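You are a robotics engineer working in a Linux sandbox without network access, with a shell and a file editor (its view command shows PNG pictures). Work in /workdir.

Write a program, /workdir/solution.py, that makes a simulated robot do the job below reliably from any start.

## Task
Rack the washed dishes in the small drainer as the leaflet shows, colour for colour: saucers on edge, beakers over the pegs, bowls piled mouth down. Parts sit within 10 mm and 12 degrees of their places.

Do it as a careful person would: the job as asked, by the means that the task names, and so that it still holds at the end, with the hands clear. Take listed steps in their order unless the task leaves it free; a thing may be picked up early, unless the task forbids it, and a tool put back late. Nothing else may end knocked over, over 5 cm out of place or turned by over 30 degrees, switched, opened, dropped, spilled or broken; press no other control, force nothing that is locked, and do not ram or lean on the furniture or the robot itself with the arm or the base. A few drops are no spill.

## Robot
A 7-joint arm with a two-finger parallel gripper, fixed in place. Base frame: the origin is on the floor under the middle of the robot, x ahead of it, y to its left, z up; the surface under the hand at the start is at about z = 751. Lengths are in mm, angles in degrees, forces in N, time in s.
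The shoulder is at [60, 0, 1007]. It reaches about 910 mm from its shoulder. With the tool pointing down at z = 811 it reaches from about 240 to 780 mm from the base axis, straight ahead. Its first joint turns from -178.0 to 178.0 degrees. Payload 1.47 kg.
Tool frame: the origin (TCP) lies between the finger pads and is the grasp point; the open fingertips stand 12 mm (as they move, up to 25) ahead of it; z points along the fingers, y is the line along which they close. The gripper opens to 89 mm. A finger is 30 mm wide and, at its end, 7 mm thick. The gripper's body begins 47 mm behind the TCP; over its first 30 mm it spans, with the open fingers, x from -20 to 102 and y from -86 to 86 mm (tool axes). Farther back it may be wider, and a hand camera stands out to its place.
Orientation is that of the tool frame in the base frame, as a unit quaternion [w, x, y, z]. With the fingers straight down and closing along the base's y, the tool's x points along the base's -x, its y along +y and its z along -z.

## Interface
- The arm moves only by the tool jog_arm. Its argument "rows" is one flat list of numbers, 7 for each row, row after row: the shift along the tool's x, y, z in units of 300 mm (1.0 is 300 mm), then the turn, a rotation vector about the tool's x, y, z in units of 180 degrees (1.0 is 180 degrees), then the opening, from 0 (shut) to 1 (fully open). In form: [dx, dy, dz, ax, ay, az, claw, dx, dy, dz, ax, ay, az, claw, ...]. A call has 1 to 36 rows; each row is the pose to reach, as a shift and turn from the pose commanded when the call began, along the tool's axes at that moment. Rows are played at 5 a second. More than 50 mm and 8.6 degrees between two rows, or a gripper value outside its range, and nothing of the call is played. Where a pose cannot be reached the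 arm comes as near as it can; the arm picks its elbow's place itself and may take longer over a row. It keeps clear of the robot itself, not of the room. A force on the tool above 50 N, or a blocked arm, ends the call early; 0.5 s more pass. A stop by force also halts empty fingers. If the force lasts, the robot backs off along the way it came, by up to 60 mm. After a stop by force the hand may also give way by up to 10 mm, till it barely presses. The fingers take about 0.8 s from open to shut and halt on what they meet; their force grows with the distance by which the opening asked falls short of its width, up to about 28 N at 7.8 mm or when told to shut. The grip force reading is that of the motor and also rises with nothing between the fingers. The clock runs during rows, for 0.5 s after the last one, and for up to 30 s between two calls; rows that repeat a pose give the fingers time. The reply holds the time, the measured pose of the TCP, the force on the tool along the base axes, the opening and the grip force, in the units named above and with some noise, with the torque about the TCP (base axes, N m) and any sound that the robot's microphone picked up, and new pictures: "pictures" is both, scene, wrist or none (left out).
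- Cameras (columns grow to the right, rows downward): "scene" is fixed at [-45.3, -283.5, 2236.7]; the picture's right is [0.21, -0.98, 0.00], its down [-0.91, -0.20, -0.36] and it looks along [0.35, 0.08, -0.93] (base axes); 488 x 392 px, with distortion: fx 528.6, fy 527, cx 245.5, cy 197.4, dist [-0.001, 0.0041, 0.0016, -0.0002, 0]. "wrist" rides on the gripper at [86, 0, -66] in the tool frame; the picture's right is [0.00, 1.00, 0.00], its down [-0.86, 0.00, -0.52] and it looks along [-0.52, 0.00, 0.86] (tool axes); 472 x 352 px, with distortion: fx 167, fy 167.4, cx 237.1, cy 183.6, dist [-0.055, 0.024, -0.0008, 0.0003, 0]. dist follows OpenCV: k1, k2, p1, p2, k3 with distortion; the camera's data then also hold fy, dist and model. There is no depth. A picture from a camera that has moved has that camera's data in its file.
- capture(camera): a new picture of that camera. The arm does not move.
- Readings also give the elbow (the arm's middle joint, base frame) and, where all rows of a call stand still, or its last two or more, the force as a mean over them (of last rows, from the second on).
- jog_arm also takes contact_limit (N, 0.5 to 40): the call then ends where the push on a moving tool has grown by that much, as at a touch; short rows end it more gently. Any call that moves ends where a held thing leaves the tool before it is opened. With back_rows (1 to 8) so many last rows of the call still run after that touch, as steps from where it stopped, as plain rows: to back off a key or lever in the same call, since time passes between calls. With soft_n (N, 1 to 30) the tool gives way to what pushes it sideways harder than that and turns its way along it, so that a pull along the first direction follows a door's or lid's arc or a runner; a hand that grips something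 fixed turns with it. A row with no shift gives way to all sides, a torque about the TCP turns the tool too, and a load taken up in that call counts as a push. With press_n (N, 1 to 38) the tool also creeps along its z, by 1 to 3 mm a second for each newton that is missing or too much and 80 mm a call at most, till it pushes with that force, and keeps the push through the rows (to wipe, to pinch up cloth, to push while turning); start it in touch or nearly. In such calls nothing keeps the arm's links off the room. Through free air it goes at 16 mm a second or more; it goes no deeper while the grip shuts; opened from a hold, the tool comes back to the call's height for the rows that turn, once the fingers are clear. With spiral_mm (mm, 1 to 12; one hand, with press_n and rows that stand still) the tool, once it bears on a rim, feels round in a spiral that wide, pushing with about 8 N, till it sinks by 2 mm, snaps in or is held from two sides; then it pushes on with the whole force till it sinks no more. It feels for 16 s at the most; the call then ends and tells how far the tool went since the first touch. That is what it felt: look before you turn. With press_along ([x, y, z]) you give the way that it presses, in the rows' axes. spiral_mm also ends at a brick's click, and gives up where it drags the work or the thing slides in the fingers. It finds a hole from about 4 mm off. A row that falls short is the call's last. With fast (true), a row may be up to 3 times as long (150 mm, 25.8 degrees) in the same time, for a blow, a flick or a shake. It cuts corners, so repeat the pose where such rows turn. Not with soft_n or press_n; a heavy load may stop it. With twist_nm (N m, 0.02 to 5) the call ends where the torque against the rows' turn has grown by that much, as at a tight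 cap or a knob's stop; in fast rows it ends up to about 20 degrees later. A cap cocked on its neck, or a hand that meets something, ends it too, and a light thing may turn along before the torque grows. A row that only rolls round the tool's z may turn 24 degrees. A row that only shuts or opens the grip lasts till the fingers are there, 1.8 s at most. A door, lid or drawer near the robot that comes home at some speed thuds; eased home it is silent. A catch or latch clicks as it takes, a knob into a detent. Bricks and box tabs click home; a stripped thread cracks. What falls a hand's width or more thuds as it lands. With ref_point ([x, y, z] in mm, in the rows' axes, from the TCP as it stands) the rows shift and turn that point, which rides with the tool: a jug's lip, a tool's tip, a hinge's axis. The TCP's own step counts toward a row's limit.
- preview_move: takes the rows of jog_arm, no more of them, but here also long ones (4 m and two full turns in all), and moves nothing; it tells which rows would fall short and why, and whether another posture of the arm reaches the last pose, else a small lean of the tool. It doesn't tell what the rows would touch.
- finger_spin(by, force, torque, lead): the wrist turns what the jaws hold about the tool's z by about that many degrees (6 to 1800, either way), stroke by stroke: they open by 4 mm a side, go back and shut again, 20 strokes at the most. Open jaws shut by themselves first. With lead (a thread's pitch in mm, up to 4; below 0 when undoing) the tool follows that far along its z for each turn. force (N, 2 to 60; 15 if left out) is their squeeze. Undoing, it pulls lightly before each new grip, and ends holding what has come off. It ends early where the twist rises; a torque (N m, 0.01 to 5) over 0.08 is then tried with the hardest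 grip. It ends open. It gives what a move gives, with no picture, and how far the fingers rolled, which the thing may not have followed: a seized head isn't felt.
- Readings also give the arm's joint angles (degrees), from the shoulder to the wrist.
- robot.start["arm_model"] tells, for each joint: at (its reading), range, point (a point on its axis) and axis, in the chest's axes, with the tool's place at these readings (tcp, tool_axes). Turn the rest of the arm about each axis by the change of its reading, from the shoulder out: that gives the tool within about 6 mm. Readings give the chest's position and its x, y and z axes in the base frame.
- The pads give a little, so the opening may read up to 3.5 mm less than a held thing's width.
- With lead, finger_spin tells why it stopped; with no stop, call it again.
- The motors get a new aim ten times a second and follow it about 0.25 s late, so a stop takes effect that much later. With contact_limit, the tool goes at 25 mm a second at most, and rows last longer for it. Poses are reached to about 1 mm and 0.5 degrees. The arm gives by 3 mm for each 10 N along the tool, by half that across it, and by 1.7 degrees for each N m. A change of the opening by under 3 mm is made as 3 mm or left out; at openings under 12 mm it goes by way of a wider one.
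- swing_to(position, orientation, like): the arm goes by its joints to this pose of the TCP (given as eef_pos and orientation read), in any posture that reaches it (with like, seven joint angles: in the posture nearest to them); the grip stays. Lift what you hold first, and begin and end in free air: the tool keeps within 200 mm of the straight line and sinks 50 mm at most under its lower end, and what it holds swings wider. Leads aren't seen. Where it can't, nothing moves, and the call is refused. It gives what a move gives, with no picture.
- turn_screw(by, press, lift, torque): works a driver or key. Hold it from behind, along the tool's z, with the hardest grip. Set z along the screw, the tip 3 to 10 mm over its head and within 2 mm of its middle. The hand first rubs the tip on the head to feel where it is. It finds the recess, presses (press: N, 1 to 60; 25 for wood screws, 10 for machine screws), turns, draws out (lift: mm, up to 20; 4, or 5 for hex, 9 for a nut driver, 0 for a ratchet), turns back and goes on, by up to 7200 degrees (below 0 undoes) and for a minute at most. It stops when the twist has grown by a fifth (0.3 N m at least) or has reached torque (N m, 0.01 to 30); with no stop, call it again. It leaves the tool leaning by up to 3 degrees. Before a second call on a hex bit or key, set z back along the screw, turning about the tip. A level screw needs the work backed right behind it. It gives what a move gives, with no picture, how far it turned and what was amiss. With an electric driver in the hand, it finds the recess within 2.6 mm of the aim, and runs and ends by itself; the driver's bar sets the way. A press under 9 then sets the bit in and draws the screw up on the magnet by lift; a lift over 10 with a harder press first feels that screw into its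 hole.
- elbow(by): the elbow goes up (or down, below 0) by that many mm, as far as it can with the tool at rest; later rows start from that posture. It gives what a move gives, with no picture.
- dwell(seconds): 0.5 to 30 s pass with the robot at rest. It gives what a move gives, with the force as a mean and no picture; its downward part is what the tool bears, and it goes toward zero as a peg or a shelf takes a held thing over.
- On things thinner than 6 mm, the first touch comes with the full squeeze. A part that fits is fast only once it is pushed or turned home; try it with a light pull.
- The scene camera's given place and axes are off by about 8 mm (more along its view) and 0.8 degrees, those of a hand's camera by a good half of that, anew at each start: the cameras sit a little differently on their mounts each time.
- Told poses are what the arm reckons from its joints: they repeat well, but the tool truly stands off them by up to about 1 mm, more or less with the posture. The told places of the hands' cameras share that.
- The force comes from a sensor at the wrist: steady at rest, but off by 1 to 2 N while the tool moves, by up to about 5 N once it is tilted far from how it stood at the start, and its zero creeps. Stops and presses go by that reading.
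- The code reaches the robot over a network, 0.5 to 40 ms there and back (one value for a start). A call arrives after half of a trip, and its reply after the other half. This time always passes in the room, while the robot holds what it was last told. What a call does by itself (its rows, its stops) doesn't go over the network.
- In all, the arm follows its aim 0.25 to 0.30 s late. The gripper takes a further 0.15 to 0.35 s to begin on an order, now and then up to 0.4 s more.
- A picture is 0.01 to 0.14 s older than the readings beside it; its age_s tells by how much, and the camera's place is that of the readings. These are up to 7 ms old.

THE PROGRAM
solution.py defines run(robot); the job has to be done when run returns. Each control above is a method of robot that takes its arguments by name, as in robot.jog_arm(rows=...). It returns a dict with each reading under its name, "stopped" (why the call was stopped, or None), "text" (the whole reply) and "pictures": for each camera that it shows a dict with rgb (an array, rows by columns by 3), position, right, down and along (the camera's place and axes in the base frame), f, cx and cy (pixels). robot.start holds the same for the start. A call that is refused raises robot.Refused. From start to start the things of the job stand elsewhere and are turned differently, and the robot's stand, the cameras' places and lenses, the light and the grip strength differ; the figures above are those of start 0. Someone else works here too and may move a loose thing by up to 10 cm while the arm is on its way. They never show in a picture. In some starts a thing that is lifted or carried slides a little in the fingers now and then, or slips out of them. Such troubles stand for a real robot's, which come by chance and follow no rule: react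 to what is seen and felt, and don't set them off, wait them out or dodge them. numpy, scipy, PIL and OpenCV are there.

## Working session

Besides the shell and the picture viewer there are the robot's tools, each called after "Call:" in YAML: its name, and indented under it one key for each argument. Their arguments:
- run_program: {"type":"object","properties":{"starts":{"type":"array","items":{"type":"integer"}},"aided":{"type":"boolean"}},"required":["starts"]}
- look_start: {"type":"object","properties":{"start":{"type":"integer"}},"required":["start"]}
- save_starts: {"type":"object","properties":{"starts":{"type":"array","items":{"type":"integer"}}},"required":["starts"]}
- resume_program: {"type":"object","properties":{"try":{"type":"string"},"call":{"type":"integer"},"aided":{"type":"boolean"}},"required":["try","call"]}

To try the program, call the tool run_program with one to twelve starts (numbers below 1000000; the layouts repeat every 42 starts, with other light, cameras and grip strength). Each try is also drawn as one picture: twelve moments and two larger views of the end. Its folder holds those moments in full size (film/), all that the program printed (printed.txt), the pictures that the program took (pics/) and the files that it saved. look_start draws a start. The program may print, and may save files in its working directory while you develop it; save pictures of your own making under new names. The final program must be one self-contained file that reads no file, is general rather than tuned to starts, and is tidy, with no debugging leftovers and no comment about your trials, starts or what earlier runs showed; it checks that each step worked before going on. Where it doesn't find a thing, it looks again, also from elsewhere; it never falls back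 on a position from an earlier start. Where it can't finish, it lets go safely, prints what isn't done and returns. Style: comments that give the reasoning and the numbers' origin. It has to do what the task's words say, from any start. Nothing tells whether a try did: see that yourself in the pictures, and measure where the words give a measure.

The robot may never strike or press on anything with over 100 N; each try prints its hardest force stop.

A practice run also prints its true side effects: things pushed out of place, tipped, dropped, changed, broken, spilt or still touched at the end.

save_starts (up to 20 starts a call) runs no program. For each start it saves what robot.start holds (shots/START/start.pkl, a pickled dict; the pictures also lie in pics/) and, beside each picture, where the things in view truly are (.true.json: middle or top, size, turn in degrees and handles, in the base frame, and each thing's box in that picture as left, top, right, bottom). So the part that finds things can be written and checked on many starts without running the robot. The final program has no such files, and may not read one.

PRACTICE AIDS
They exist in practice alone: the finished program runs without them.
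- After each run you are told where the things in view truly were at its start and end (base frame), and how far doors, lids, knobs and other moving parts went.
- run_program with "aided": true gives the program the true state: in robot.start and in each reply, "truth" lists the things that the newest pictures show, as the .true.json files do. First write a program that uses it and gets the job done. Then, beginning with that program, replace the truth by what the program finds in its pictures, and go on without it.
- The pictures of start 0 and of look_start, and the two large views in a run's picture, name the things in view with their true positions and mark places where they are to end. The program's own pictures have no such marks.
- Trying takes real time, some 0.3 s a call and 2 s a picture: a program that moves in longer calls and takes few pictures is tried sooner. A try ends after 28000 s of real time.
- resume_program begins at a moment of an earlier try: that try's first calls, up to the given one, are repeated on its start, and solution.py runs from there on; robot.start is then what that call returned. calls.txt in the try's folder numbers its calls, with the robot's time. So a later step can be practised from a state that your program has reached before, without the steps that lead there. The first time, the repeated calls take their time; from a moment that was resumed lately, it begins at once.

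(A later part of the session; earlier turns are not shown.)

```bash
cd /workdir && cat src/p0*.py src/p1*.py
```

```text
"""Rack the washed dishes in the small drainer, as the leaflet shows.

The drainer is found by its dark ring and measured by the holes in its plate,
which also calibrate the hand's camera. Dishes are measured by laying their
outlines on two pictures. Each one is looked at again just before the grip, in
the hand, and after it has been set down by touch. Whatever has been moved, has
slipped or sits badly is looked for afresh and racked again.

Lengths are in mm, angles in degrees and forces in N.
"""
from collections import namedtuple
from contextlib import contextmanager, suppress
from functools import cached_property
from itertools import combinations, cycle, islice, product

import cv2
import numpy as np
from scipy import ndimage
from scipy.optimize import least_squares
from scipy.spatial import cKDTree
from scipy.spatial.transform import Rotation

X, Y, Z = np.eye(3)

# The drainer's build, triangulated from close pictures. Its frame has the origin in the
# middle of the plate's top, x from the hoops toward the ring, and y toward the pegs.
PLATE_HALF = (175, 106)
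PLATE_HEIGHT = 24  # over the counter
TRAY_FLOOR = 4 - PLATE_HEIGHT  # the trays stand on the same counter, and are 4 thick
HOLE_PITCH = 11.0
HOLES = np.array(
    [(-154.8 + HOLE_PITCH * i, -1.9 + HOLE_PITCH * j, 0) for i in range(29) for j in range(9)]
    + [(26.2 + HOLE_PITCH * i, -84.9 + HOLE_PITCH * j, 0) for i in range(13) for j in range(6)])
RING, RING_RADIUS, RING_HEIGHT = np.array([92.0, -54.0, 0.0]), 33, 9
PEGS, PEG_ROW, PEG_WIDTH, PEG_HEIGHT = (-129, -43, 43, 129), 56, 36, 62
HOOPS, HOOP_ROW, HOOP_WIDTH, HOOP_HEIGHT = (-152, -114, -76, -38, 0), -58, 86, 65

# The dishes' sizes, from their outlines in such pictures, and what follows for the hand.
Shape = namedtuple("Shape", [
    "name", "radius", "height",
    "wall",       # (radius, height from the middle) of the conical wall at its foot and mouth
    "foot_ring",  # its inner and outer radius, if there is one
    "resting",    # whether the mouth is up (1) or down (-1) on the tray
    "opening",    # the fingers' gap round it: just wide enough, as neighbours stand close
    "held",       # the gaps at which the fingers have it, by its width where it is gripped
    "lead",       # the straight run that takes the fingers onto it and off it
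    "drop"])      # the height over its place at which it clears peg, pile or hoops
BEAKER = Shape("beaker", 34, 78, wall=((25.6, -37.5), (33.7, 39)), foot_ring=(),
               resting=-1, opening=76, held=(50, 68), lead=50, drop=80)
BOWL = Shape("bowl", 46, 48, wall=((28.2, -13.8), (45.9, 23)), foot_ring=(16.5, 21),
             resting=-1, opening=54, held=(34, 43), lead=30, drop=50)
SAUCER = Shape("saucer", 58, 25, wall=((36, -12.5), (58.3, 10.8)), foot_ring=(),
               resting=1, opening=14, held=(1.5, 9), lead=35, drop=95)

# The leaflet's steps in their order: shape, colour, middle and the way that the mouth faces.
# Piled bowls nest 13 apart. Saucers stand midway between two hoops, hollow toward the
# bowls, and sink into the plate's 72 wide well till their middles are 45.5 over it.
LEAFLET = ([(BEAKER, "blue", (x, PEG_ROW, BEAKER.height / 2), -Z) for x in PEGS]
           + [(BOWL, colour, RING + (23 + 13 * k) * Z, -Z)
              for k, colour in enumerate(("white", "red", "yellow"))]
           + [(SAUCER, colour, (x + 19, HOOP_ROW, 45.5), X)
              for x, colour in zip(HOOPS, ("orange", "green", "orange", "green"))])
IN_PLACE = (8, 10)  # the task's 10 mm and 12 degrees, less what a measurement may be off
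COUNTER = 751  # its stated height, good enough to look for the ring; the plate gives the true one


def unit(v):
    return np.asarray(v, float) / max(np.linalg.norm(v), 1e-9)


def turn(axis, degrees):
    return Rotation.from_rotvec(unit(axis) * np.radians(degrees)).as_matrix()


def level(degrees):
    """The level unit vector with this heading."""
    return np.array([np.cos(np.radians(degrees)), np.sin(np.radians(degrees)), 0.0])


def heading(v):
    """The direction of a vector as seen from above."""
    return np.degrees(np.arctan2(v[1], v[0]))


def spokes(count):
    """So many level unit vectors, evenly round the circle."""
    angles = np.linspace(0, 2 * np.pi, count, endpoint=False)
    return np.column_stack([np.cos(angles), np.sin(angles), np.zeros(count)])


def dotted(a, b, spacing):
    """Points from a to b, ends included, no farther apart than spacing."""
    length = np.linalg.norm(np.subtract(b, a), axis=-1).max()
    return np.linspace(a, b, int(length / spacing) + 2)


def tipping(a, b):
    """The rotation vector of the shortest turn from direction a to direction b."""
    across = np.cross(a, b)
    return unit(across) * np.arctan2(np.linalg.norm(across), a @ b)


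def angle_between(a, b):
    return np.degrees(np.arccos(np.clip(unit(a) @ unit(b), -1, 1)))


def axes_along(z, x):
    """Axes with this z, and their x as near to the given one as can be."""
    z = unit(z)
    y = unit(np.cross(z, x))
    return np.column_stack([np.cross(y, z), y, z])


class Pose:
    """A frame: its origin p and its axes, the columns of R."""

    def __init__(self, p, R):
        self.p, self.R = np.array(p, float), np.array(R, float)

    def out(self, points):
        """From this frame's coordinates to those outside it."""
        return np.asarray(points, float) @ self.R.T + self.p

    def into(self, points):
        """From the coordinates outside this frame to its own."""
        return (np.asarray(points, float) - self.p) @ self.R

    def shifted(self, by):
        return Pose(self.p + by, self.R)

    def backed(self, mm):
        """The pose drawn back along its own z."""
        return self.shifted(-mm * self.R[:, 2])

    def at_height(self, z):
        return Pose([*self.p[:2], z], self.R)

    def near(self, other, mm, degrees):
        twist = Rotation.from_matrix(self.R.T @ other.R).magnitude()
        return np.linalg.norm(self.p - other.p) < mm and np.degrees(twist) < degrees


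ORIGIN = Pose(np.zeros(3), np.eye(3))


# ---------------------------------------------------------------- cameras

class View:
    """A picture with its camera.

    mount corrects the camera's told place: a shift (mm) and a rotation
    vector (radians), both in the camera's own axes.
    """

    def __init__(self, picture, mount=np.zeros(6)):
        self.rgb = np.asarray(picture["rgb"], np.float32)
        self.focal = np.array([picture["f"], picture.get("fy", picture["f"])])
        self.centre = np.array([picture["cx"], picture["cy"]])
        self.dist = np.array(picture.get("dist", np.zeros(5)), float)
        self.told = Pose(picture["position"], np.column_stack(
            [picture["right"], picture["down"], picture["along"]]))
        self.remount(mount)

    def remount(self, mount):
        self.eye = Pose(self.told.out(mount[:3]),
                        self.told.R @ Rotation.from_rotvec(mount[3:]).as_matrix())

    def project(self, points):
        """Pixels of base-frame points; what is behind the camera lands far outside."""
        local = self.eye.into(points)
        depth = np.maximum(local[..., 2], 1e-3)
        x, y = (np.clip(local[..., k] / depth, -4, 4) for k in (0, 1))
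        k1, k2, p1, p2, k3 = self.dist
        r2 = np.minimum(x * x + y * y, 4)  # the lens model holds only to the corners
        radial = 1 + r2 * (k1 + r2 * (k2 + r2 * k3))
        bent = np.stack([x * radial + 2 * p1 * x * y + p2 * (r2 + 2 * x * x),
                         y * radial + p1 * (r2 + 2 * y * y) + 2 * p2 * x * y], -1)
        return bent * self.focal + self.centre

    def rays(self, pixels):
        """Unit lines of sight through pixels, in the base frame."""
        bent = (np.asarray(pixels, float).reshape(-1, 1, 2) - self.centre) / self.focal
        flat = cv2.undistortPointsIter(bent, np.eye(3), self.dist, None, None,
                                       (cv2.TERM_CRITERIA_COUNT, 30, 0)).reshape(-1, 2)
        rays = np.column_stack([flat, np.ones(len(flat))]) @ self.eye.R.T
        return rays / np.linalg.norm(rays, axis=1, keepdims=True)

    def inside(self, pixels, margin=2):
        size = np.array(self.rgb.shape[1::-1])
        return np.all((pixels >= margin) & (pixels <= size - 1 - margin), axis=-1)

    def plan(self, middle, half, step):
        """A level square grid round middle: its points, and their pixels."""
        ticks = np.arange(-half, half + step / 2, step)
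        points = middle + ticks[None, :, None] * X + ticks[:, None, None] * Y
        return points, self.project(points)


def sample(image, pixels):
    """The image at a two-dimensional array of pixels."""
    return cv2.remap(image, pixels.astype(np.float32), None, cv2.INTER_LINEAR,
                     borderMode=cv2.BORDER_REPLICATE)


def blur(image, sigma):
    return cv2.GaussianBlur(image, (0, 0), sigma)


def log_grey(view):
    """Brightness on a scale on which contrasts don't depend on the light."""
    return np.log(view.rgb.mean(axis=2) + 10)


# ---------------------------------------------------------------- seeing the drainer

ENOUGH_HOLES = 40  # an eighth of them: more than fall on the pattern by chance


def find_rings(view, height):
    """(contrast, place) of what looks like the drainer's dark ring, best first."""
    step = 3.0
    points, pixels = view.plan(np.array([200.0, 0.0, height]), 750, step)  # all within reach
    grey = sample(log_grey(view), pixels)

    def at(radius, angle):
        by = np.round(level(angle) * radius / step).astype(int)
        return np.roll(grey, (-by[1], -by[0]), (0, 1))

    # 12 mm from the ring is four pixels of the scene camera: bright plate, clear of any blur.
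    contrasts = [np.minimum(at(RING_RADIUS - 12, angle), at(RING_RADIUS + 12, angle))
                 - np.minimum.reduce([at(RING_RADIUS + d, angle) for d in (-step, 0, step)])
                 for angle in range(0, 360, 20)]
    # Three quarters of the way round have to be dark; a finger may hide the rest.
    score = np.sort(contrasts, axis=0)[4] * view.inside(pixels)
    peaks = (score == ndimage.maximum_filter(score, 15)) & (score > 0.12)
    return sorted(zip(score[peaks], points[peaks]), key=lambda ring: -ring[0])


def ring_seen(view, drainer):
    """The share of the ring that shows dark where this pose of the drainer puts it."""
    radii = RING_RADIUS + np.array([-12, 0, 12])
    points = drainer.out(RING + RING_HEIGHT / 2 * Z + radii[:, None, None] * spokes(24))
    inner, wall, outer = sample(view.rgb, view.project(points)).mean(axis=2)
    return np.mean(wall < 0.7 * np.minimum(inner, outer))


def find_holes(view, middle):
    """Small dark spots on the level of middle: places, pixels and contrasts."""
    points, pixels = view.plan(middle, 310, 1.0)  # from the ring to the plate's far corner
    grey = sample(log_grey(view), pixels)
    smooth = blur(grey, 1.2)
    # A hole is darker than all eight of its sides; a wire or an edge is not.
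    sides = [np.roll(smooth, by, (0, 1)) for by in
             ((5, 0), (-5, 0), (0, 5), (0, -5), (4, 4), (4, -4), (-4, 4), (-4, -4))]
    contrast = np.minimum.reduce(sides) - smooth
    spot = blur(grey, 3.5) - blur(grey, 1.6)
    peaks = (spot == ndimage.maximum_filter(spot, 7)) & (contrast > 0.04) & view.inside(pixels, 5)
    rows, cols = (index + 6 for index in np.nonzero(peaks[6:-6, 6:-6]))
    places = points[rows, cols]
    for k, (dr, dc) in enumerate(((0, 1), (1, 0))):  # the top of a parabola through the peak
        before, peak, after = (spot[rows + n * dr, cols + n * dc] for n in (-1, 0, 1))
        places[:, k] += 0.5 * (after - before) / np.maximum(2 * peak - before - after, 1e-6)
    return places, view.project(places), contrast[rows, cols]


def match_holes(view, middle):
    """Lay the drainer's hole pattern on the picture, whichever way it is turned.

    Returns the drainer's pose, the matched holes of the pattern and their
    pixels, or None.
    """
    places, pixels, contrast = find_holes(view, middle)
    if len(places) < ENOUGH_HOLES:
        return None
    # Neighbouring holes give the rows' direction, and by their spacing the
    # plate's height. The counter's dimples are faint and so count for little.
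    a, b = cKDTree(places).query_pairs(HOLE_PITCH * 1.2, output_type="ndarray").T
    links = places[a] - places[b]
    lengths = np.linalg.norm(links, axis=1)
    weights = np.minimum(np.minimum(contrast[a], contrast[b]), 0.3) ** 2
    weights *= lengths > HOLE_PITCH * 0.8
    phases = np.exp(4j * np.arctan2(links[:, 1], links[:, 0]))
    weights *= np.cos(np.angle(phases) - np.angle(weights @ phases)) > 0.8
    if np.count_nonzero(weights) < 30:
        return None
    yaw = np.degrees(np.angle(weights @ phases)) / 4
    order = np.argsort(lengths)
    pitch = lengths[order][np.searchsorted(np.cumsum(weights[order]), weights.sum() / 2)]

    candidates = []
    strength = np.repeat(np.minimum(contrast, 0.15), len(HOLES))
    for stretch in (0.99, 1.0, 1.01):  # the median spacing is good to a hundredth
        spots = view.eye.p + (places - view.eye.p) * stretch * HOLE_PITCH / pitch
        for quarter in range(4):
            # Every pairing of a spot with a hole votes for a place of the drainer.
            guess = Pose([*middle[:2], spots[0, 2]], turn(Z, yaw + 90 * quarter))
            shifts = (guess.into(spots)[:, None] - HOLES).reshape(-1, 3)
            votes, edges, _ = np.histogram2d(shifts[:, 0], shifts[:, 1], 400,
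                                             [[-200, 200]] * 2, weights=strength)
            votes = blur(votes, 1.3)
            peaks = (votes == ndimage.maximum_filter(votes, 7)) & (votes > 0.85 * votes.max())
            for i, j in zip(*np.nonzero(peaks)):
                # One row off, the pattern fits nearly as well; the ring settles that.
                pose = Pose(guess.out([edges[i] + 0.5, edges[j] + 0.5, 0]), guess.R)
                candidates.append((votes[i, j] * (1 + 0.3 * ring_seen(view, pose)), pose, spots))
    if not candidates:
        return None
    _, pose, scaled = max(candidates, key=lambda candidate: candidate[0])
    local = pose.into(scaled)[:, :2]
    pattern = cKDTree(HOLES[:, :2])
    for within in (2.5, 2.0, 1.2):  # an affine fit takes up what the camera's tilt is off
        gaps, nearest = pattern.query(local)
        good = gaps < within
        if good.sum() < ENOUGH_HOLES:
            return None
        terms = np.column_stack([local, np.ones(len(local))])
        local = terms @ np.linalg.lstsq(terms[good], HOLES[nearest[good], :2], rcond=None)[0]
    return pose, HOLES[nearest[good]], pixels[good]


def calibrate(sightings, guess):
    """The drainer's pose and the hand camera's mount that explain all sightings.

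    Returns both, and the median miss (pixels) of the sighting that agrees least.
    """
    def unpack(v):
        return Pose(guess.p + v[:3], turn(Z, v[3]) @ guess.R), np.r_[v[4:7], np.radians(v[7:])]

    def misses(v):
        pose, mount = unpack(v)
        for view, holes, pixels in sightings:
            view.remount(mount)
            yield (view.project(pose.out(holes)) - pixels).ravel()

    # The mount is stated to be off by about 5 mm and half a degree.
    best = least_squares(lambda v: np.concatenate([*misses(v), v[4:7] / 5, v[7:] / 0.5]),
                         np.zeros(10), loss="soft_l1", f_scale=0.7).x
    return (*unpack(best), max(np.median(np.abs(miss)) for miss in misses(best)))
```

```bash
cd /workdir && cat src/p2*.py src/p3*.py
```

```text
# ---------------------------------------------------------------- seeing the dishes

# The dishes' hues as the cameras show them, (middle, spread); the spread allows for colour
# casts and sunlight. Where two overlap, the shapes tell the dishes apart.
HUES = {"red": (0, 20), "orange": (16, 22), "yellow": (50, 18), "green": (80, 25), "blue": (220, 25)}
SEARCH = 260  # how far round the spot looked at the hand's camera shows dishes well
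# Of a true outline 0.7 or more lies on edges, of a chance fit 0.5 at the most.
BORNE_OUT = 0.55
GRAIN = 0.014  # a smooth glaze varies by no more than this share of its brightness
IN_VIEW = 0.4  # with less of its outline in view, a dish can't be judged


class Dish:
    """A dish, or the place for one. Its axis points from its foot to its mouth."""

    def __init__(self, shape, colour, middle, axis):
        self.shape, self.colour = shape, colour
        self.middle, self.axis = np.array(middle, float), unit(axis)
        self.name = f"{colour} {shape.name}"

    def at(self, middle, axis):
        """The same dish elsewhere."""
        return Dish(self.shape, self.colour, middle, axis)

    def carried(self, start, end):
        """Where the dish gets to if it rides with a frame from pose start to pose end."""
        return self.at(end.out(start.into(self.middle)), end.R @ start.R.T @ self.axis)

    def near(self, other, mm, degrees):
        return (self.name == other.name and np.linalg.norm(self.middle - other.middle) < mm
                and angle_between(self.axis, other.axis) < degrees)

    def frame(self, toward=None):
        """A frame in its middle, with z along its axis."""
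        if toward is None:
            toward = Z if abs(self.axis[2]) < 0.9 else X
        return Pose(self.middle, axes_along(self.axis, toward))

    @cached_property
    def skin(self):
        """Points about 5 mm apart on the dish's foot and wall."""
        wall, end = self.shape.wall, -self.shape.height / 2
        foot = dotted((1, end), (max(self.shape.foot_ring, default=wall[0][0]), end), 5)
        return self.frame().out(np.vstack(
            [r * spokes(int(1.3 * r)) + h * Z for r, h in (*foot, *dotted(*wall, 5))]))

    def outline(self, eye):
        """The edges that show from eye.

        Gives points on them, the outward direction across the edge at each,
        and which of them belong to the foot ring.
        """
        frame = self.frame(eye - self.middle)
        aside, _, ahead = eye = frame.into(eye)
        (r0, h0), (r1, h1) = self.shape.wall
        # The wall faces the eye where the cosine round the axis is above this limit.
        limit = (r0 + (r1 - r0) * (ahead - h0) / (h1 - h0)) / max(aside, 1e-6)
        ring = spokes(48)
        faces = ring[:, 0] > limit
        arcs = [(r1, h1, ring[faces != (ahead > h1)])]
        if not self.shape.foot_ring:
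            arcs.append((r0, h0, ring[faces != (ahead < h0)]))
        elif ahead < h0:
            arcs += [(r, -self.shape.height / 2, ring[k::3]) for k, r in enumerate(self.shape.foot_ring)]
        points = [r * arc + h * Z for r, h, arc in arcs]
        tangents = [np.cross(Z, arc) for _, _, arc in arcs]
        for side in (-1, 1) if abs(limit) < 1 else ():
            spoke = np.array([limit, side * np.sqrt(1 - limit ** 2), 0])
            line = dotted(r0 * spoke + h0 * Z, r1 * spoke + h1 * Z, 6)
            points.append(line[1:-1])
            tangents.append(np.diff(line[1:], axis=0))
        points = np.vstack(points)
        across = np.cross(np.vstack(tangents), points - eye)
        across *= np.sign(np.sum(across[:, :2] * points[:, :2], axis=1, keepdims=True))
        across[np.hypot(*points[:, :2].T) < sum(self.shape.foot_ring) / 2] *= -1  # the ring's inner edge
        across /= np.linalg.norm(across, axis=1, keepdims=True) + 1e-9
        return frame.out(points), across @ frame.R.T, points[:, 2] < h0 - 1


def ramp(value, low, high):
    """A soft threshold: 0 at low, 1 at high."""
    return np.clip((value - low) / (high - low), 0, 1)


def colour_masks(rgb):
    """For each of the dishes' colours, how much each pixel has it (0 to 1)."""
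    hue, saturation, value = cv2.split(cv2.cvtColor(blur(rgb, 0.6) / 255, cv2.COLOR_RGB2HSV))
    masks = {"white": ramp(saturation, 0.35, 0.2) * ramp(value, 0.15, 0.25)}
    vivid = ramp(saturation, 0.3, 0.5) * ramp(value, 0.08, 0.16)
    for colour, (middle, spread) in HUES.items():
        masks[colour] = vivid * ramp(np.abs((hue - middle + 180) % 360 - 180), spread + 3, spread - 3)
    return masks


def blot(mask, view, points):
    """Strike out of the mask what a body with these corners covers, and a little more."""
    hull = cv2.convexHull(np.round(view.project(points)).astype(np.int32))
    cv2.fillConvexPoly(mask, hull, 0)
    cv2.polylines(mask, [hull], True, 0, 5)


class HandView(View):
    """A picture of the hand's camera, with its colours and the part that the hand leaves clear."""

    def __init__(self, picture, mount, tool, gap):
        super().__init__(picture, mount)
        self.masks = colour_masks(self.rgb)
        smooth = blur(self.rgb, 0.5) / 160
        self.tone = smooth ** 1.6  # near to linear light, in which blur leaves an edge where it is
        grey = smooth.mean(axis=2) + 0.1
        self.rough = blur(np.abs(grey - blur(grey, 1.5)) / grey, 1)
        self.burnt = ramp(blur(self.rgb, 1).min(axis=2), 240, 250)
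        # Counter and plate are whitish too, but rougher than the picture's grain.
        self.plain = self.masks["white"] * (self.rough < GRAIN)
        self.masks["white"] *= cv2.dilate(self.plain, np.ones((7, 7)))
        self.clear = np.ones(self.rgb.shape[:2], np.float32)
        self.clear[int(self.project(tool.out([27, 0, -47]))[1]):] = 0  # the gripper's body
        for block in finger_blocks(gap):
            blot(self.clear, self, tool.out(block.reshape(-1, 3)))

    def clear_for(self, dish, others):
        """The part of the picture in which nothing known stands before the dish."""
        clear = self.clear.copy()
        reach = np.linalg.norm(dish.middle - self.eye.p)
        for other in others:
            if (np.linalg.norm(other.middle - self.eye.p) < reach
                    and np.linalg.norm(other.middle - dish.middle) < 200):
                blot(clear, self, other.skin)
        return clear


def trace_edges(dish, view, clear, reach):
    """Look for the dish's edge up to reach pixels either side of its outline.

    Gives, for each outline point: the point, the direction across, the size
    of a pixel there, whether it is in view, the edge's offset in pixels and
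    whether an edge was found.
    """
    points, across, on_foot = dish.outline(view.eye.p)
    pixel = np.linalg.norm(points - view.eye.p, axis=1) / view.focal[0]
    steps = np.arange(-reach - 2.5, reach + 2.6, 0.5)
    lines = view.project(points[:, None] + (across * pixel[:, None])[:, None] * steps[:, None])
    tone, own = sample(view.tone, lines), sample(view.masks[dish.colour], lines)
    free = sample(clear, lines) * view.inside(lines)
    change = np.linalg.norm(tone[:, 5:-3] - tone[:, 3:-5], axis=2)
    # Samples are half a pixel apart: [:-8] lies 2 pixels inside a candidate, [8:] as far outside.
    if dish.colour == "white":  # white may stand before white
        gate = own[:, :-8].copy()
    else:
        # Any other colour has to fall off there. Gloss greys the last pixels before the
        # edge, so look 3 more inward; a shadow keeps the dish's tint, but is much darker.
        amount = own * np.ptp(tone, axis=2)
        within, has = (ndimage.maximum_filter1d(values, 7, origin=3, mode="nearest")[:, :-8]
                       for values in (amount, own))
        gate = ramp(has, 0.1, 0.5) * ramp(amount[:, 8:] / (within + 1e-3), 0.7, 0.4)
    # The foot ring's top catches more light than what lies round it.
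    gate[on_foot] = (tone[:, 3:-5].sum(axis=2) > tone[:, 5:-3].sum(axis=2))[on_foot]
    strength = change * gate * free[:, 4:-4]
    peaks = (change[:, 1:-1] >= change[:, :-2]) & (change[:, 1:-1] > change[:, 2:])
    nearness = np.exp(-(steps[5:-5] / reach) ** 2)
    best = np.argmax(peaks * np.sqrt(strength[:, 1:-1]) * nearness, axis=1)
    each = np.arange(len(points))
    before, peak, after = (change[each, best + k] for k in range(3))
    offset = steps[best + 5] + 0.25 * (after - before) / np.maximum(2 * peak - before - after, 1e-6)
    shows = free[:, len(steps) // 2] > 0.5
    found = shows & peaks[each, best] & (strength[each, best + 1] > 0.05)
    return points, across, pixel, shows, offset * found, found


def support(dish, views, clears):
    """The share of the outline that is in view, and the share of that which lies on edges."""
    shown, hits, chances = [], 0, 0
    for view, clear in zip(views, clears):
        points, _, pixel, shows, offset, found = trace_edges(dish, view, clear, 4)
        hit = found & (np.abs(offset) < np.maximum(1, 1.5 / pixel))
        # Where the picture is burnt out to white, a missing edge says little.
        burnt = sample(view.burnt, view.project(points)[None])[0] * ~hit
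        shown.extend(shows)
        hits += hit.sum()
        chances += shows @ (1 - 0.7 * burnt)
    return np.mean(shown), hits / max(chances, 1)


def fit(guess, views, others, slack=(10, 10, 10, 10, 10, 10), axes=np.eye(3), reach=12):
    """Pull a dish's outline onto the edges in the views.

    slack is how far the guess may be off along and about axes (mm, degrees); the search
    for edges narrows from reach pixels to 2. Gives the dish, and its support.
    """
    clears = [view.clear_for(guess, others) for view in views]
    prior = np.kron(np.eye(2), axes.T) / np.r_[slack[:3], np.radians(slack[3:])][:, None]
    dish = guess
    for reach in np.geomspace(reach, 2, 6).round():
        points, across, pixel, _, offset, found = (np.concatenate(part) for part in zip(
            *(trace_edges(dish, view, clear, reach) for view, clear in zip(views, clears))))
        J = np.hstack([across, np.cross(points - dish.middle, across)]) / pixel[:, None]
        strayed = np.r_[dish.middle - guess.middle, tipping(guess.axis, dish.axis)]
        step = np.zeros(6)
        for scale in (reach, reach / 2, reach / 4):  # stray edges count less and less
            weights = found / (1 + ((offset - J @ step) / scale) ** 2) ** 2 / reach ** 2
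            step = np.linalg.solve(J.T * weights @ J + prior.T @ prior,
                                   J.T @ (weights * offset) - prior.T @ prior @ strayed)
        dish = dish.at(dish.middle + step[:3], Rotation.from_rotvec(step[3:]).apply(dish.axis))
    return (dish, *support(dish, views, clears))


def coverage(views, masks, middle, inner, outer):
    """Points of a level grid, and how much of a ring round each the views' masks cover."""
    step, covered = 2.5, []
    for view, mask in zip(views, masks):
        points, pixels = view.plan(middle, SEARCH, step)
        covered.append(sample(mask, pixels) * view.inside(pixels))
    ticks = step * np.arange(-(outer // step), outer // step + 1)
    radii = np.hypot(*np.meshgrid(ticks, ticks))
    ring = (radii >= inner) & (radii <= outer)
    return points, np.min([cv2.filter2D(cover, -1, ring / ring.sum()) for cover in covered], axis=0)


def seeds(shape, colour, views, ground):
    """Likely middles of such a dish round a spot on the ground, likeliest first."""
    middle = ground + shape.height / 2 * Z
    if colour == "white":
        # Much is white here. The bowl is a smooth wall between two circles of edges.
        points, score = coverage(views, [view.plain for view in views], middle, 31, 39)
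        edges = [np.maximum(ramp(view.rough, GRAIN / 7, GRAIN), 0.3 * view.burnt) for view in views]
        for radius, height in ((np.mean(shape.foot_ring), shape.height), (shape.radius, 0)):
            score *= coverage(views, edges, ground + height * Z, radius - 2, radius + 2)[1]
    else:
        points, score = coverage(views, [view.masks[colour] for view in views], middle, 0, shape.radius)
    for _ in range(16):
        best = np.unravel_index(np.argmax(score), score.shape)
        if score[best] < 0.15:
            return
        yield points[best]
        score[np.linalg.norm(points - points[best], axis=2) < 1.1 * shape.radius] = 0


def stands_out(dish, view, others):
    """How many times rougher the picture is along the dish's outline than on its smoothest third."""
    clear = view.clear_for(dish, others)
    pixels = view.project(dish.outline(view.eye.p)[0])[None]
    edge = sample(view.rough, pixels)[sample(clear, pixels) * view.inside(pixels) > 0.5]
    around = np.ones_like(clear)
    blot(around, view, dish.skin)
    within = view.rough[cv2.erode(1 - around, np.ones((9, 9))) * clear > 0.5]
    return np.median(edge) / (np.percentile(within, 30) + 1e-6) if edge.size and within.size else 3


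def recognise(guess, views, others):
    """The dish that lies about as guessed, and the share of its outline that bears this out."""
    white = guess.colour == "white"
    # First it may only slide, so that a rough guess doesn't tilt toward stray edges.
    dish = fit(guess, views, others, slack=(30, 30, 10, 1, 1, 1), reach=6 if white else 12)[0]
    dish, shown, share = fit(dish, views, others, reach=6)
    if white:  # the pale, dimpled counter has edges for any outline, but no smooth inside
        share *= ramp(np.mean([stands_out(dish, view, others) for view in views]), 1, 2.5)
    return dish, share * (shown > IN_VIEW)


def tumbled(dish):
    """The dish every way up, about 45 degrees apart, where it is and lying on top of something."""
    axes = [Z, -Z] + [spoke + slope * Z for spoke in spokes(8) for slope in (-1.2, 0, 1.2)]
    return [dish.at(dish.middle + rise * Z, axis) for rise in (0, 50) for axis in axes]


# ---------------------------------------------------------------- the arm

FULL_GAP, MAX_ROWS, ROW_UNIT = 88.9, 36, 300  # from the interface's description
DOWN = np.diag([1.0, -1.0, -1.0])  # fingers down, camera on the far side: the wrist's mid-range


def tip_ahead(gap):
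    """How far the fingertips stand ahead of the TCP.

    They swing on 55 mm links, which gives the stated 12 mm open and 25 mm at most.
    """
    return np.sqrt(55 ** 2 - (gap / 2 - 9) ** 2) - 30


def block(*sections):
    """Corners of a body between two cross-sections, each (x from, x to, y from, y to, z)."""
    return np.array([[[(x, y, z) for x in (x0, x1)] for y in (y0, y1)]
                     for x0, x1, y0, y1, z in sections], float)


def finger_blocks(gap):
    """Both fingers in the tool frame: pad, knuckle and links, as the hand's camera shows them."""
    side, tip = gap / 2, tip_ahead(gap)
    sections = [(-15, 15, side, side + 7, tip), (-15, 15, side, side + 14, tip - 38),
                (-17, 17, side, side + 38, tip - 52), (-20, 20, 8, 58, -90)]
    return [block(*pair) * (1, mirror, 1) for pair in zip(sections, sections[1:]) for mirror in (1, -1)]


def hand_points(gap):
    """Points that fill the hand, in the tool frame. Body and camera have their stated size."""
    body = [block((-20, 102, -50, 50, -47), (-45, 105, -55, 55, -110)),
            block((-45, 45, -45, 45, -110), (-45, 45, -45, 45, -250))]
    points = []
    for blocks, spacing in ((finger_blocks(gap), 6), (body, 12)):
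        for filled in blocks:
            for _ in range(3):
                filled = np.moveaxis(dotted(*filled, spacing), 0, 2)
            points.append(filled.reshape(-1, 3))
    return np.vstack(points)


class Setback(Exception):
    """A step didn't work out; the job looks at things afresh and tries again."""


@contextmanager
def noted():
    """Tell of a setback, and carry on."""
    try:
        yield
    except Setback as setback:
        print("Setback:", setback)


class Kinematics:
    """The arm's own model, to choose poses that it reaches with room to spare."""

    def __init__(self, start):
        model = start["arm_model"]
        chest = Pose(start["chest position"], np.transpose(start["chest axes"]))
        self.at = np.array(model["at"])
        self.range = np.array(model["range"])
        self.points = chest.out(model["point"])
        self.axes = np.array([chest.R @ unit(axis) for axis in model["axis"]])
        self.tool = Pose(chest.out(model["tcp"]), chest.R @ np.transpose(model["tool_axes"]))
        self.shoulder = self.points[0]

    def forward(self, joints):
        """The tool's pose, and a point and the axis of each joint."""
        turns = Rotation.from_rotvec(self.axes * np.radians(joints - self.at)[:, None]).as_matrix()
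        link, points, axes = Pose(np.zeros(3), np.eye(3)), [], []
        for point, axis, R in zip(self.points, self.axes, turns):
            points.append(link.out(point))
            axes.append(link.R @ axis)
            link = Pose(link.out(point - R @ point), link.R @ R)
        return Pose(link.out(self.tool.p), link.R @ self.tool.R), np.array(points), np.array(axes)

    def posture(self, pose):
        """Joint angles for a pose with the elbow up (third joint at 0), or None."""
        # Damped Newton steps from a half-bent arm that faces the wrist; 300 mm count as a radian.
        wrist = pose.p - 200 * pose.R[:, 2] - self.shoulder
        roll = (heading(wrist) - heading(pose.R[:, 0]) + 180) % 360 - 180
        joints = np.array([heading(wrist), 10, 0, 100, 0, 60, roll])
        for _ in range(40):
            tool, points, axes = self.forward(joints)
            miss = np.r_[(pose.p - tool.p) / 300,
                         Rotation.from_matrix(pose.R @ tool.R.T).as_rotvec()]
            if np.linalg.norm(miss) < 2e-3:
                joints[6] = (joints[6] + 180) % 360 - 180
                return joints
            J = np.vstack([np.cross(axes, tool.p - points).T / 300, axes.T])
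            J[:, 2] = 0
            change = J.T @ np.linalg.solve(J @ J.T + 1e-3 * np.eye(6), miss)
            joints += np.degrees(change) * min(1, 0.4 / np.abs(change).max())
        return None

    def spare(self, pose):
        """Degrees that the tightest joint has left at a pose; below 0 if out of reach."""
        joints = self.posture(pose)
        if joints is None:
            return -90.0
        # Short of the joints' own ends, the arm is at full stretch with its fourth
        # joint near 20, and up against the camera's mast with its first near 118.
        return min(np.min(joints - self.range[:, 0]), np.min(self.range[:, 1] - joints),
                   joints[3] - 25, 2 * (118 - joints[0]))


class Arm:
    """Moves given as base-frame poses, on top of jog_arm's relative rows.

    pose and gap are as read; aim and opening are as commanded.
    """

    def __init__(self, robot):
        self.robot = robot
        self.model = Kinematics(robot.start)
        self.opening = robot.start["finger_gap"]
        self._take(robot.start)
        self.aim = self.pose

    def _take(self, reply):
        self.reading = reply
        self.gap = reply["finger_gap"]
        self.pose = Pose(reply["eef_pos"],
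                         Rotation.from_quat(np.roll(reply["orientation"], -1)).as_matrix())

    def _call(self, control, **arguments):
        try:
            self._take(control(**arguments))
        except self.robot.Refused as refusal:
            raise Setback(str(refusal)) from refusal

    def _rows(self, poses):
        rows = []
        for pose in poses:
            rotation = Rotation.from_matrix(self.aim.R.T @ pose.R).as_rotvec()
            rows += [*self.aim.into(pose.p) / ROW_UNIT, *rotation / np.pi, min(self.opening / FULL_GAP, 1)]
        return [float(value) for value in rows]

    def _play(self, poses, **options):
        """Play poses as rows. True if the arm got through them."""
        for first in range(0, len(poses), MAX_ROWS):
            chunk = poses[first:first + MAX_ROWS]
            self._call(self.robot.jog_arm, rows=self._rows(chunk), **options)
            # Rows count from the commanded pose, which isn't told. After a
            # whole call it is the last row, give or take what the reading
            # shows; after a stop the reading is all there is.
            miss = self.pose.p - chunk[-1].p
            twist = Rotation.from_matrix(chunk[-1].R.T @ self.pose.R).as_rotvec()
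            if (self.reading["stopped"] or np.linalg.norm(miss) > 5
                    or np.linalg.norm(twist) > np.radians(3)):
                self.aim = self.pose
                return False
            self.aim = Pose(chunk[-1].p + 0.4 * miss,
                            chunk[-1].R @ Rotation.from_rotvec(0.4 * twist).as_matrix())
        return True

    def split(self, pose):
        """Bearing from the shoulder, lean and spin: blending these never winds the wrist up."""
        bearing = heading(pose.p - self.model.shoulder)
        R = turn(Z, -bearing) @ pose.R
        lean = tipping(-Z, R[:, 2])
        spin = heading(Rotation.from_rotvec(-lean).apply(R[:, 0]))
        return np.r_[pose.p, bearing, lean, spin]

    def line(self, start, end, step):
        """Rows from start to end, eased at both ends so that a load isn't jerked.

        They are step mm and 7 degrees apart at most, within jog_arm's 50 and 8.6.
        """
        a, b = self.split(start), self.split(end)
        if start.near(end, np.inf, 30):  # a small turn takes the short way, wound up or not
            b[7] += 360 * round((a[7] - b[7]) / 360)

        def blend(share):
            v = a + (b - a) * share
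            return Pose(v[:3], turn(Z, v[3]) @ Rotation.from_rotvec(v[4:7]).as_matrix()
                        @ turn(Z, v[7]) @ DOWN)

        marks = Rotation.from_matrix([blend(share).R for share in np.linspace(0, 1, 9)])
        turning = 8 * np.degrees((marks[:-1].inv() * marks[1:]).magnitude().max())
        count = int(1.35 * max(np.linalg.norm(end.p - start.p) / step, turning / 7)) + 1
        shares = np.arange(1, count + 1) / count
        return [blend(s - 0.35 * np.sin(2 * np.pi * s) / (2 * np.pi)) for s in shares]

    def _lines(self, way, step):
        return [pose for leg in zip((self.aim, *way), way) for pose in self.line(*leg, step)]

    def could_reach(self, *way):
        """Whether the arm would get through the poses, by the robot's own preview."""
        poses = self._lines(way, 40)
        thinned = poses[::-(len(poses) // MAX_ROWS + 1)][::-1]
        try:
            return "would fall short" not in self.robot.preview_move(rows=self._rows(thinned))["text"]
        except self.robot.Refused:
            return False

    def reach(self, *way, step=40, rest=0, **options):
        """Go through the poses in straight lines. True if nothing stopped the arm."""
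        return self._play(self._lines(way, step) + [way[-1]] * rest, **options)

    def move(self, *way, **options):
        if not self.reach(*way, **options):
            raise Setback(self.reading["stopped"] or "the arm fell short of its aim")

    def grip(self, opening):
        """Set the fingers; the repeated rows cover their late start."""
        self.opening = opening
        self._play([self.aim] * 3)

    def swing(self, pose):
        """Go to a pose by the joints, into the elbow-up posture."""
        joints = self.model.posture(pose)
        if joints is None:
            raise Setback("no posture reaches that pose")
        self._call(self.robot.swing_to, position=pose.p.tolist(), like=joints.tolist(),
                   orientation=np.roll(Rotation.from_matrix(pose.R).as_quat(), 1).tolist())
        self.aim = self.pose

    def straighten(self):
        """Left to itself, the elbow wanders sideways and down until the shoulder locks."""
        if abs(self.reading["joint angles"][2]) > 40:
            with suppress(Setback):  # refused next to the mast; it can wait for the next look
                self.swing(self.aim)
```

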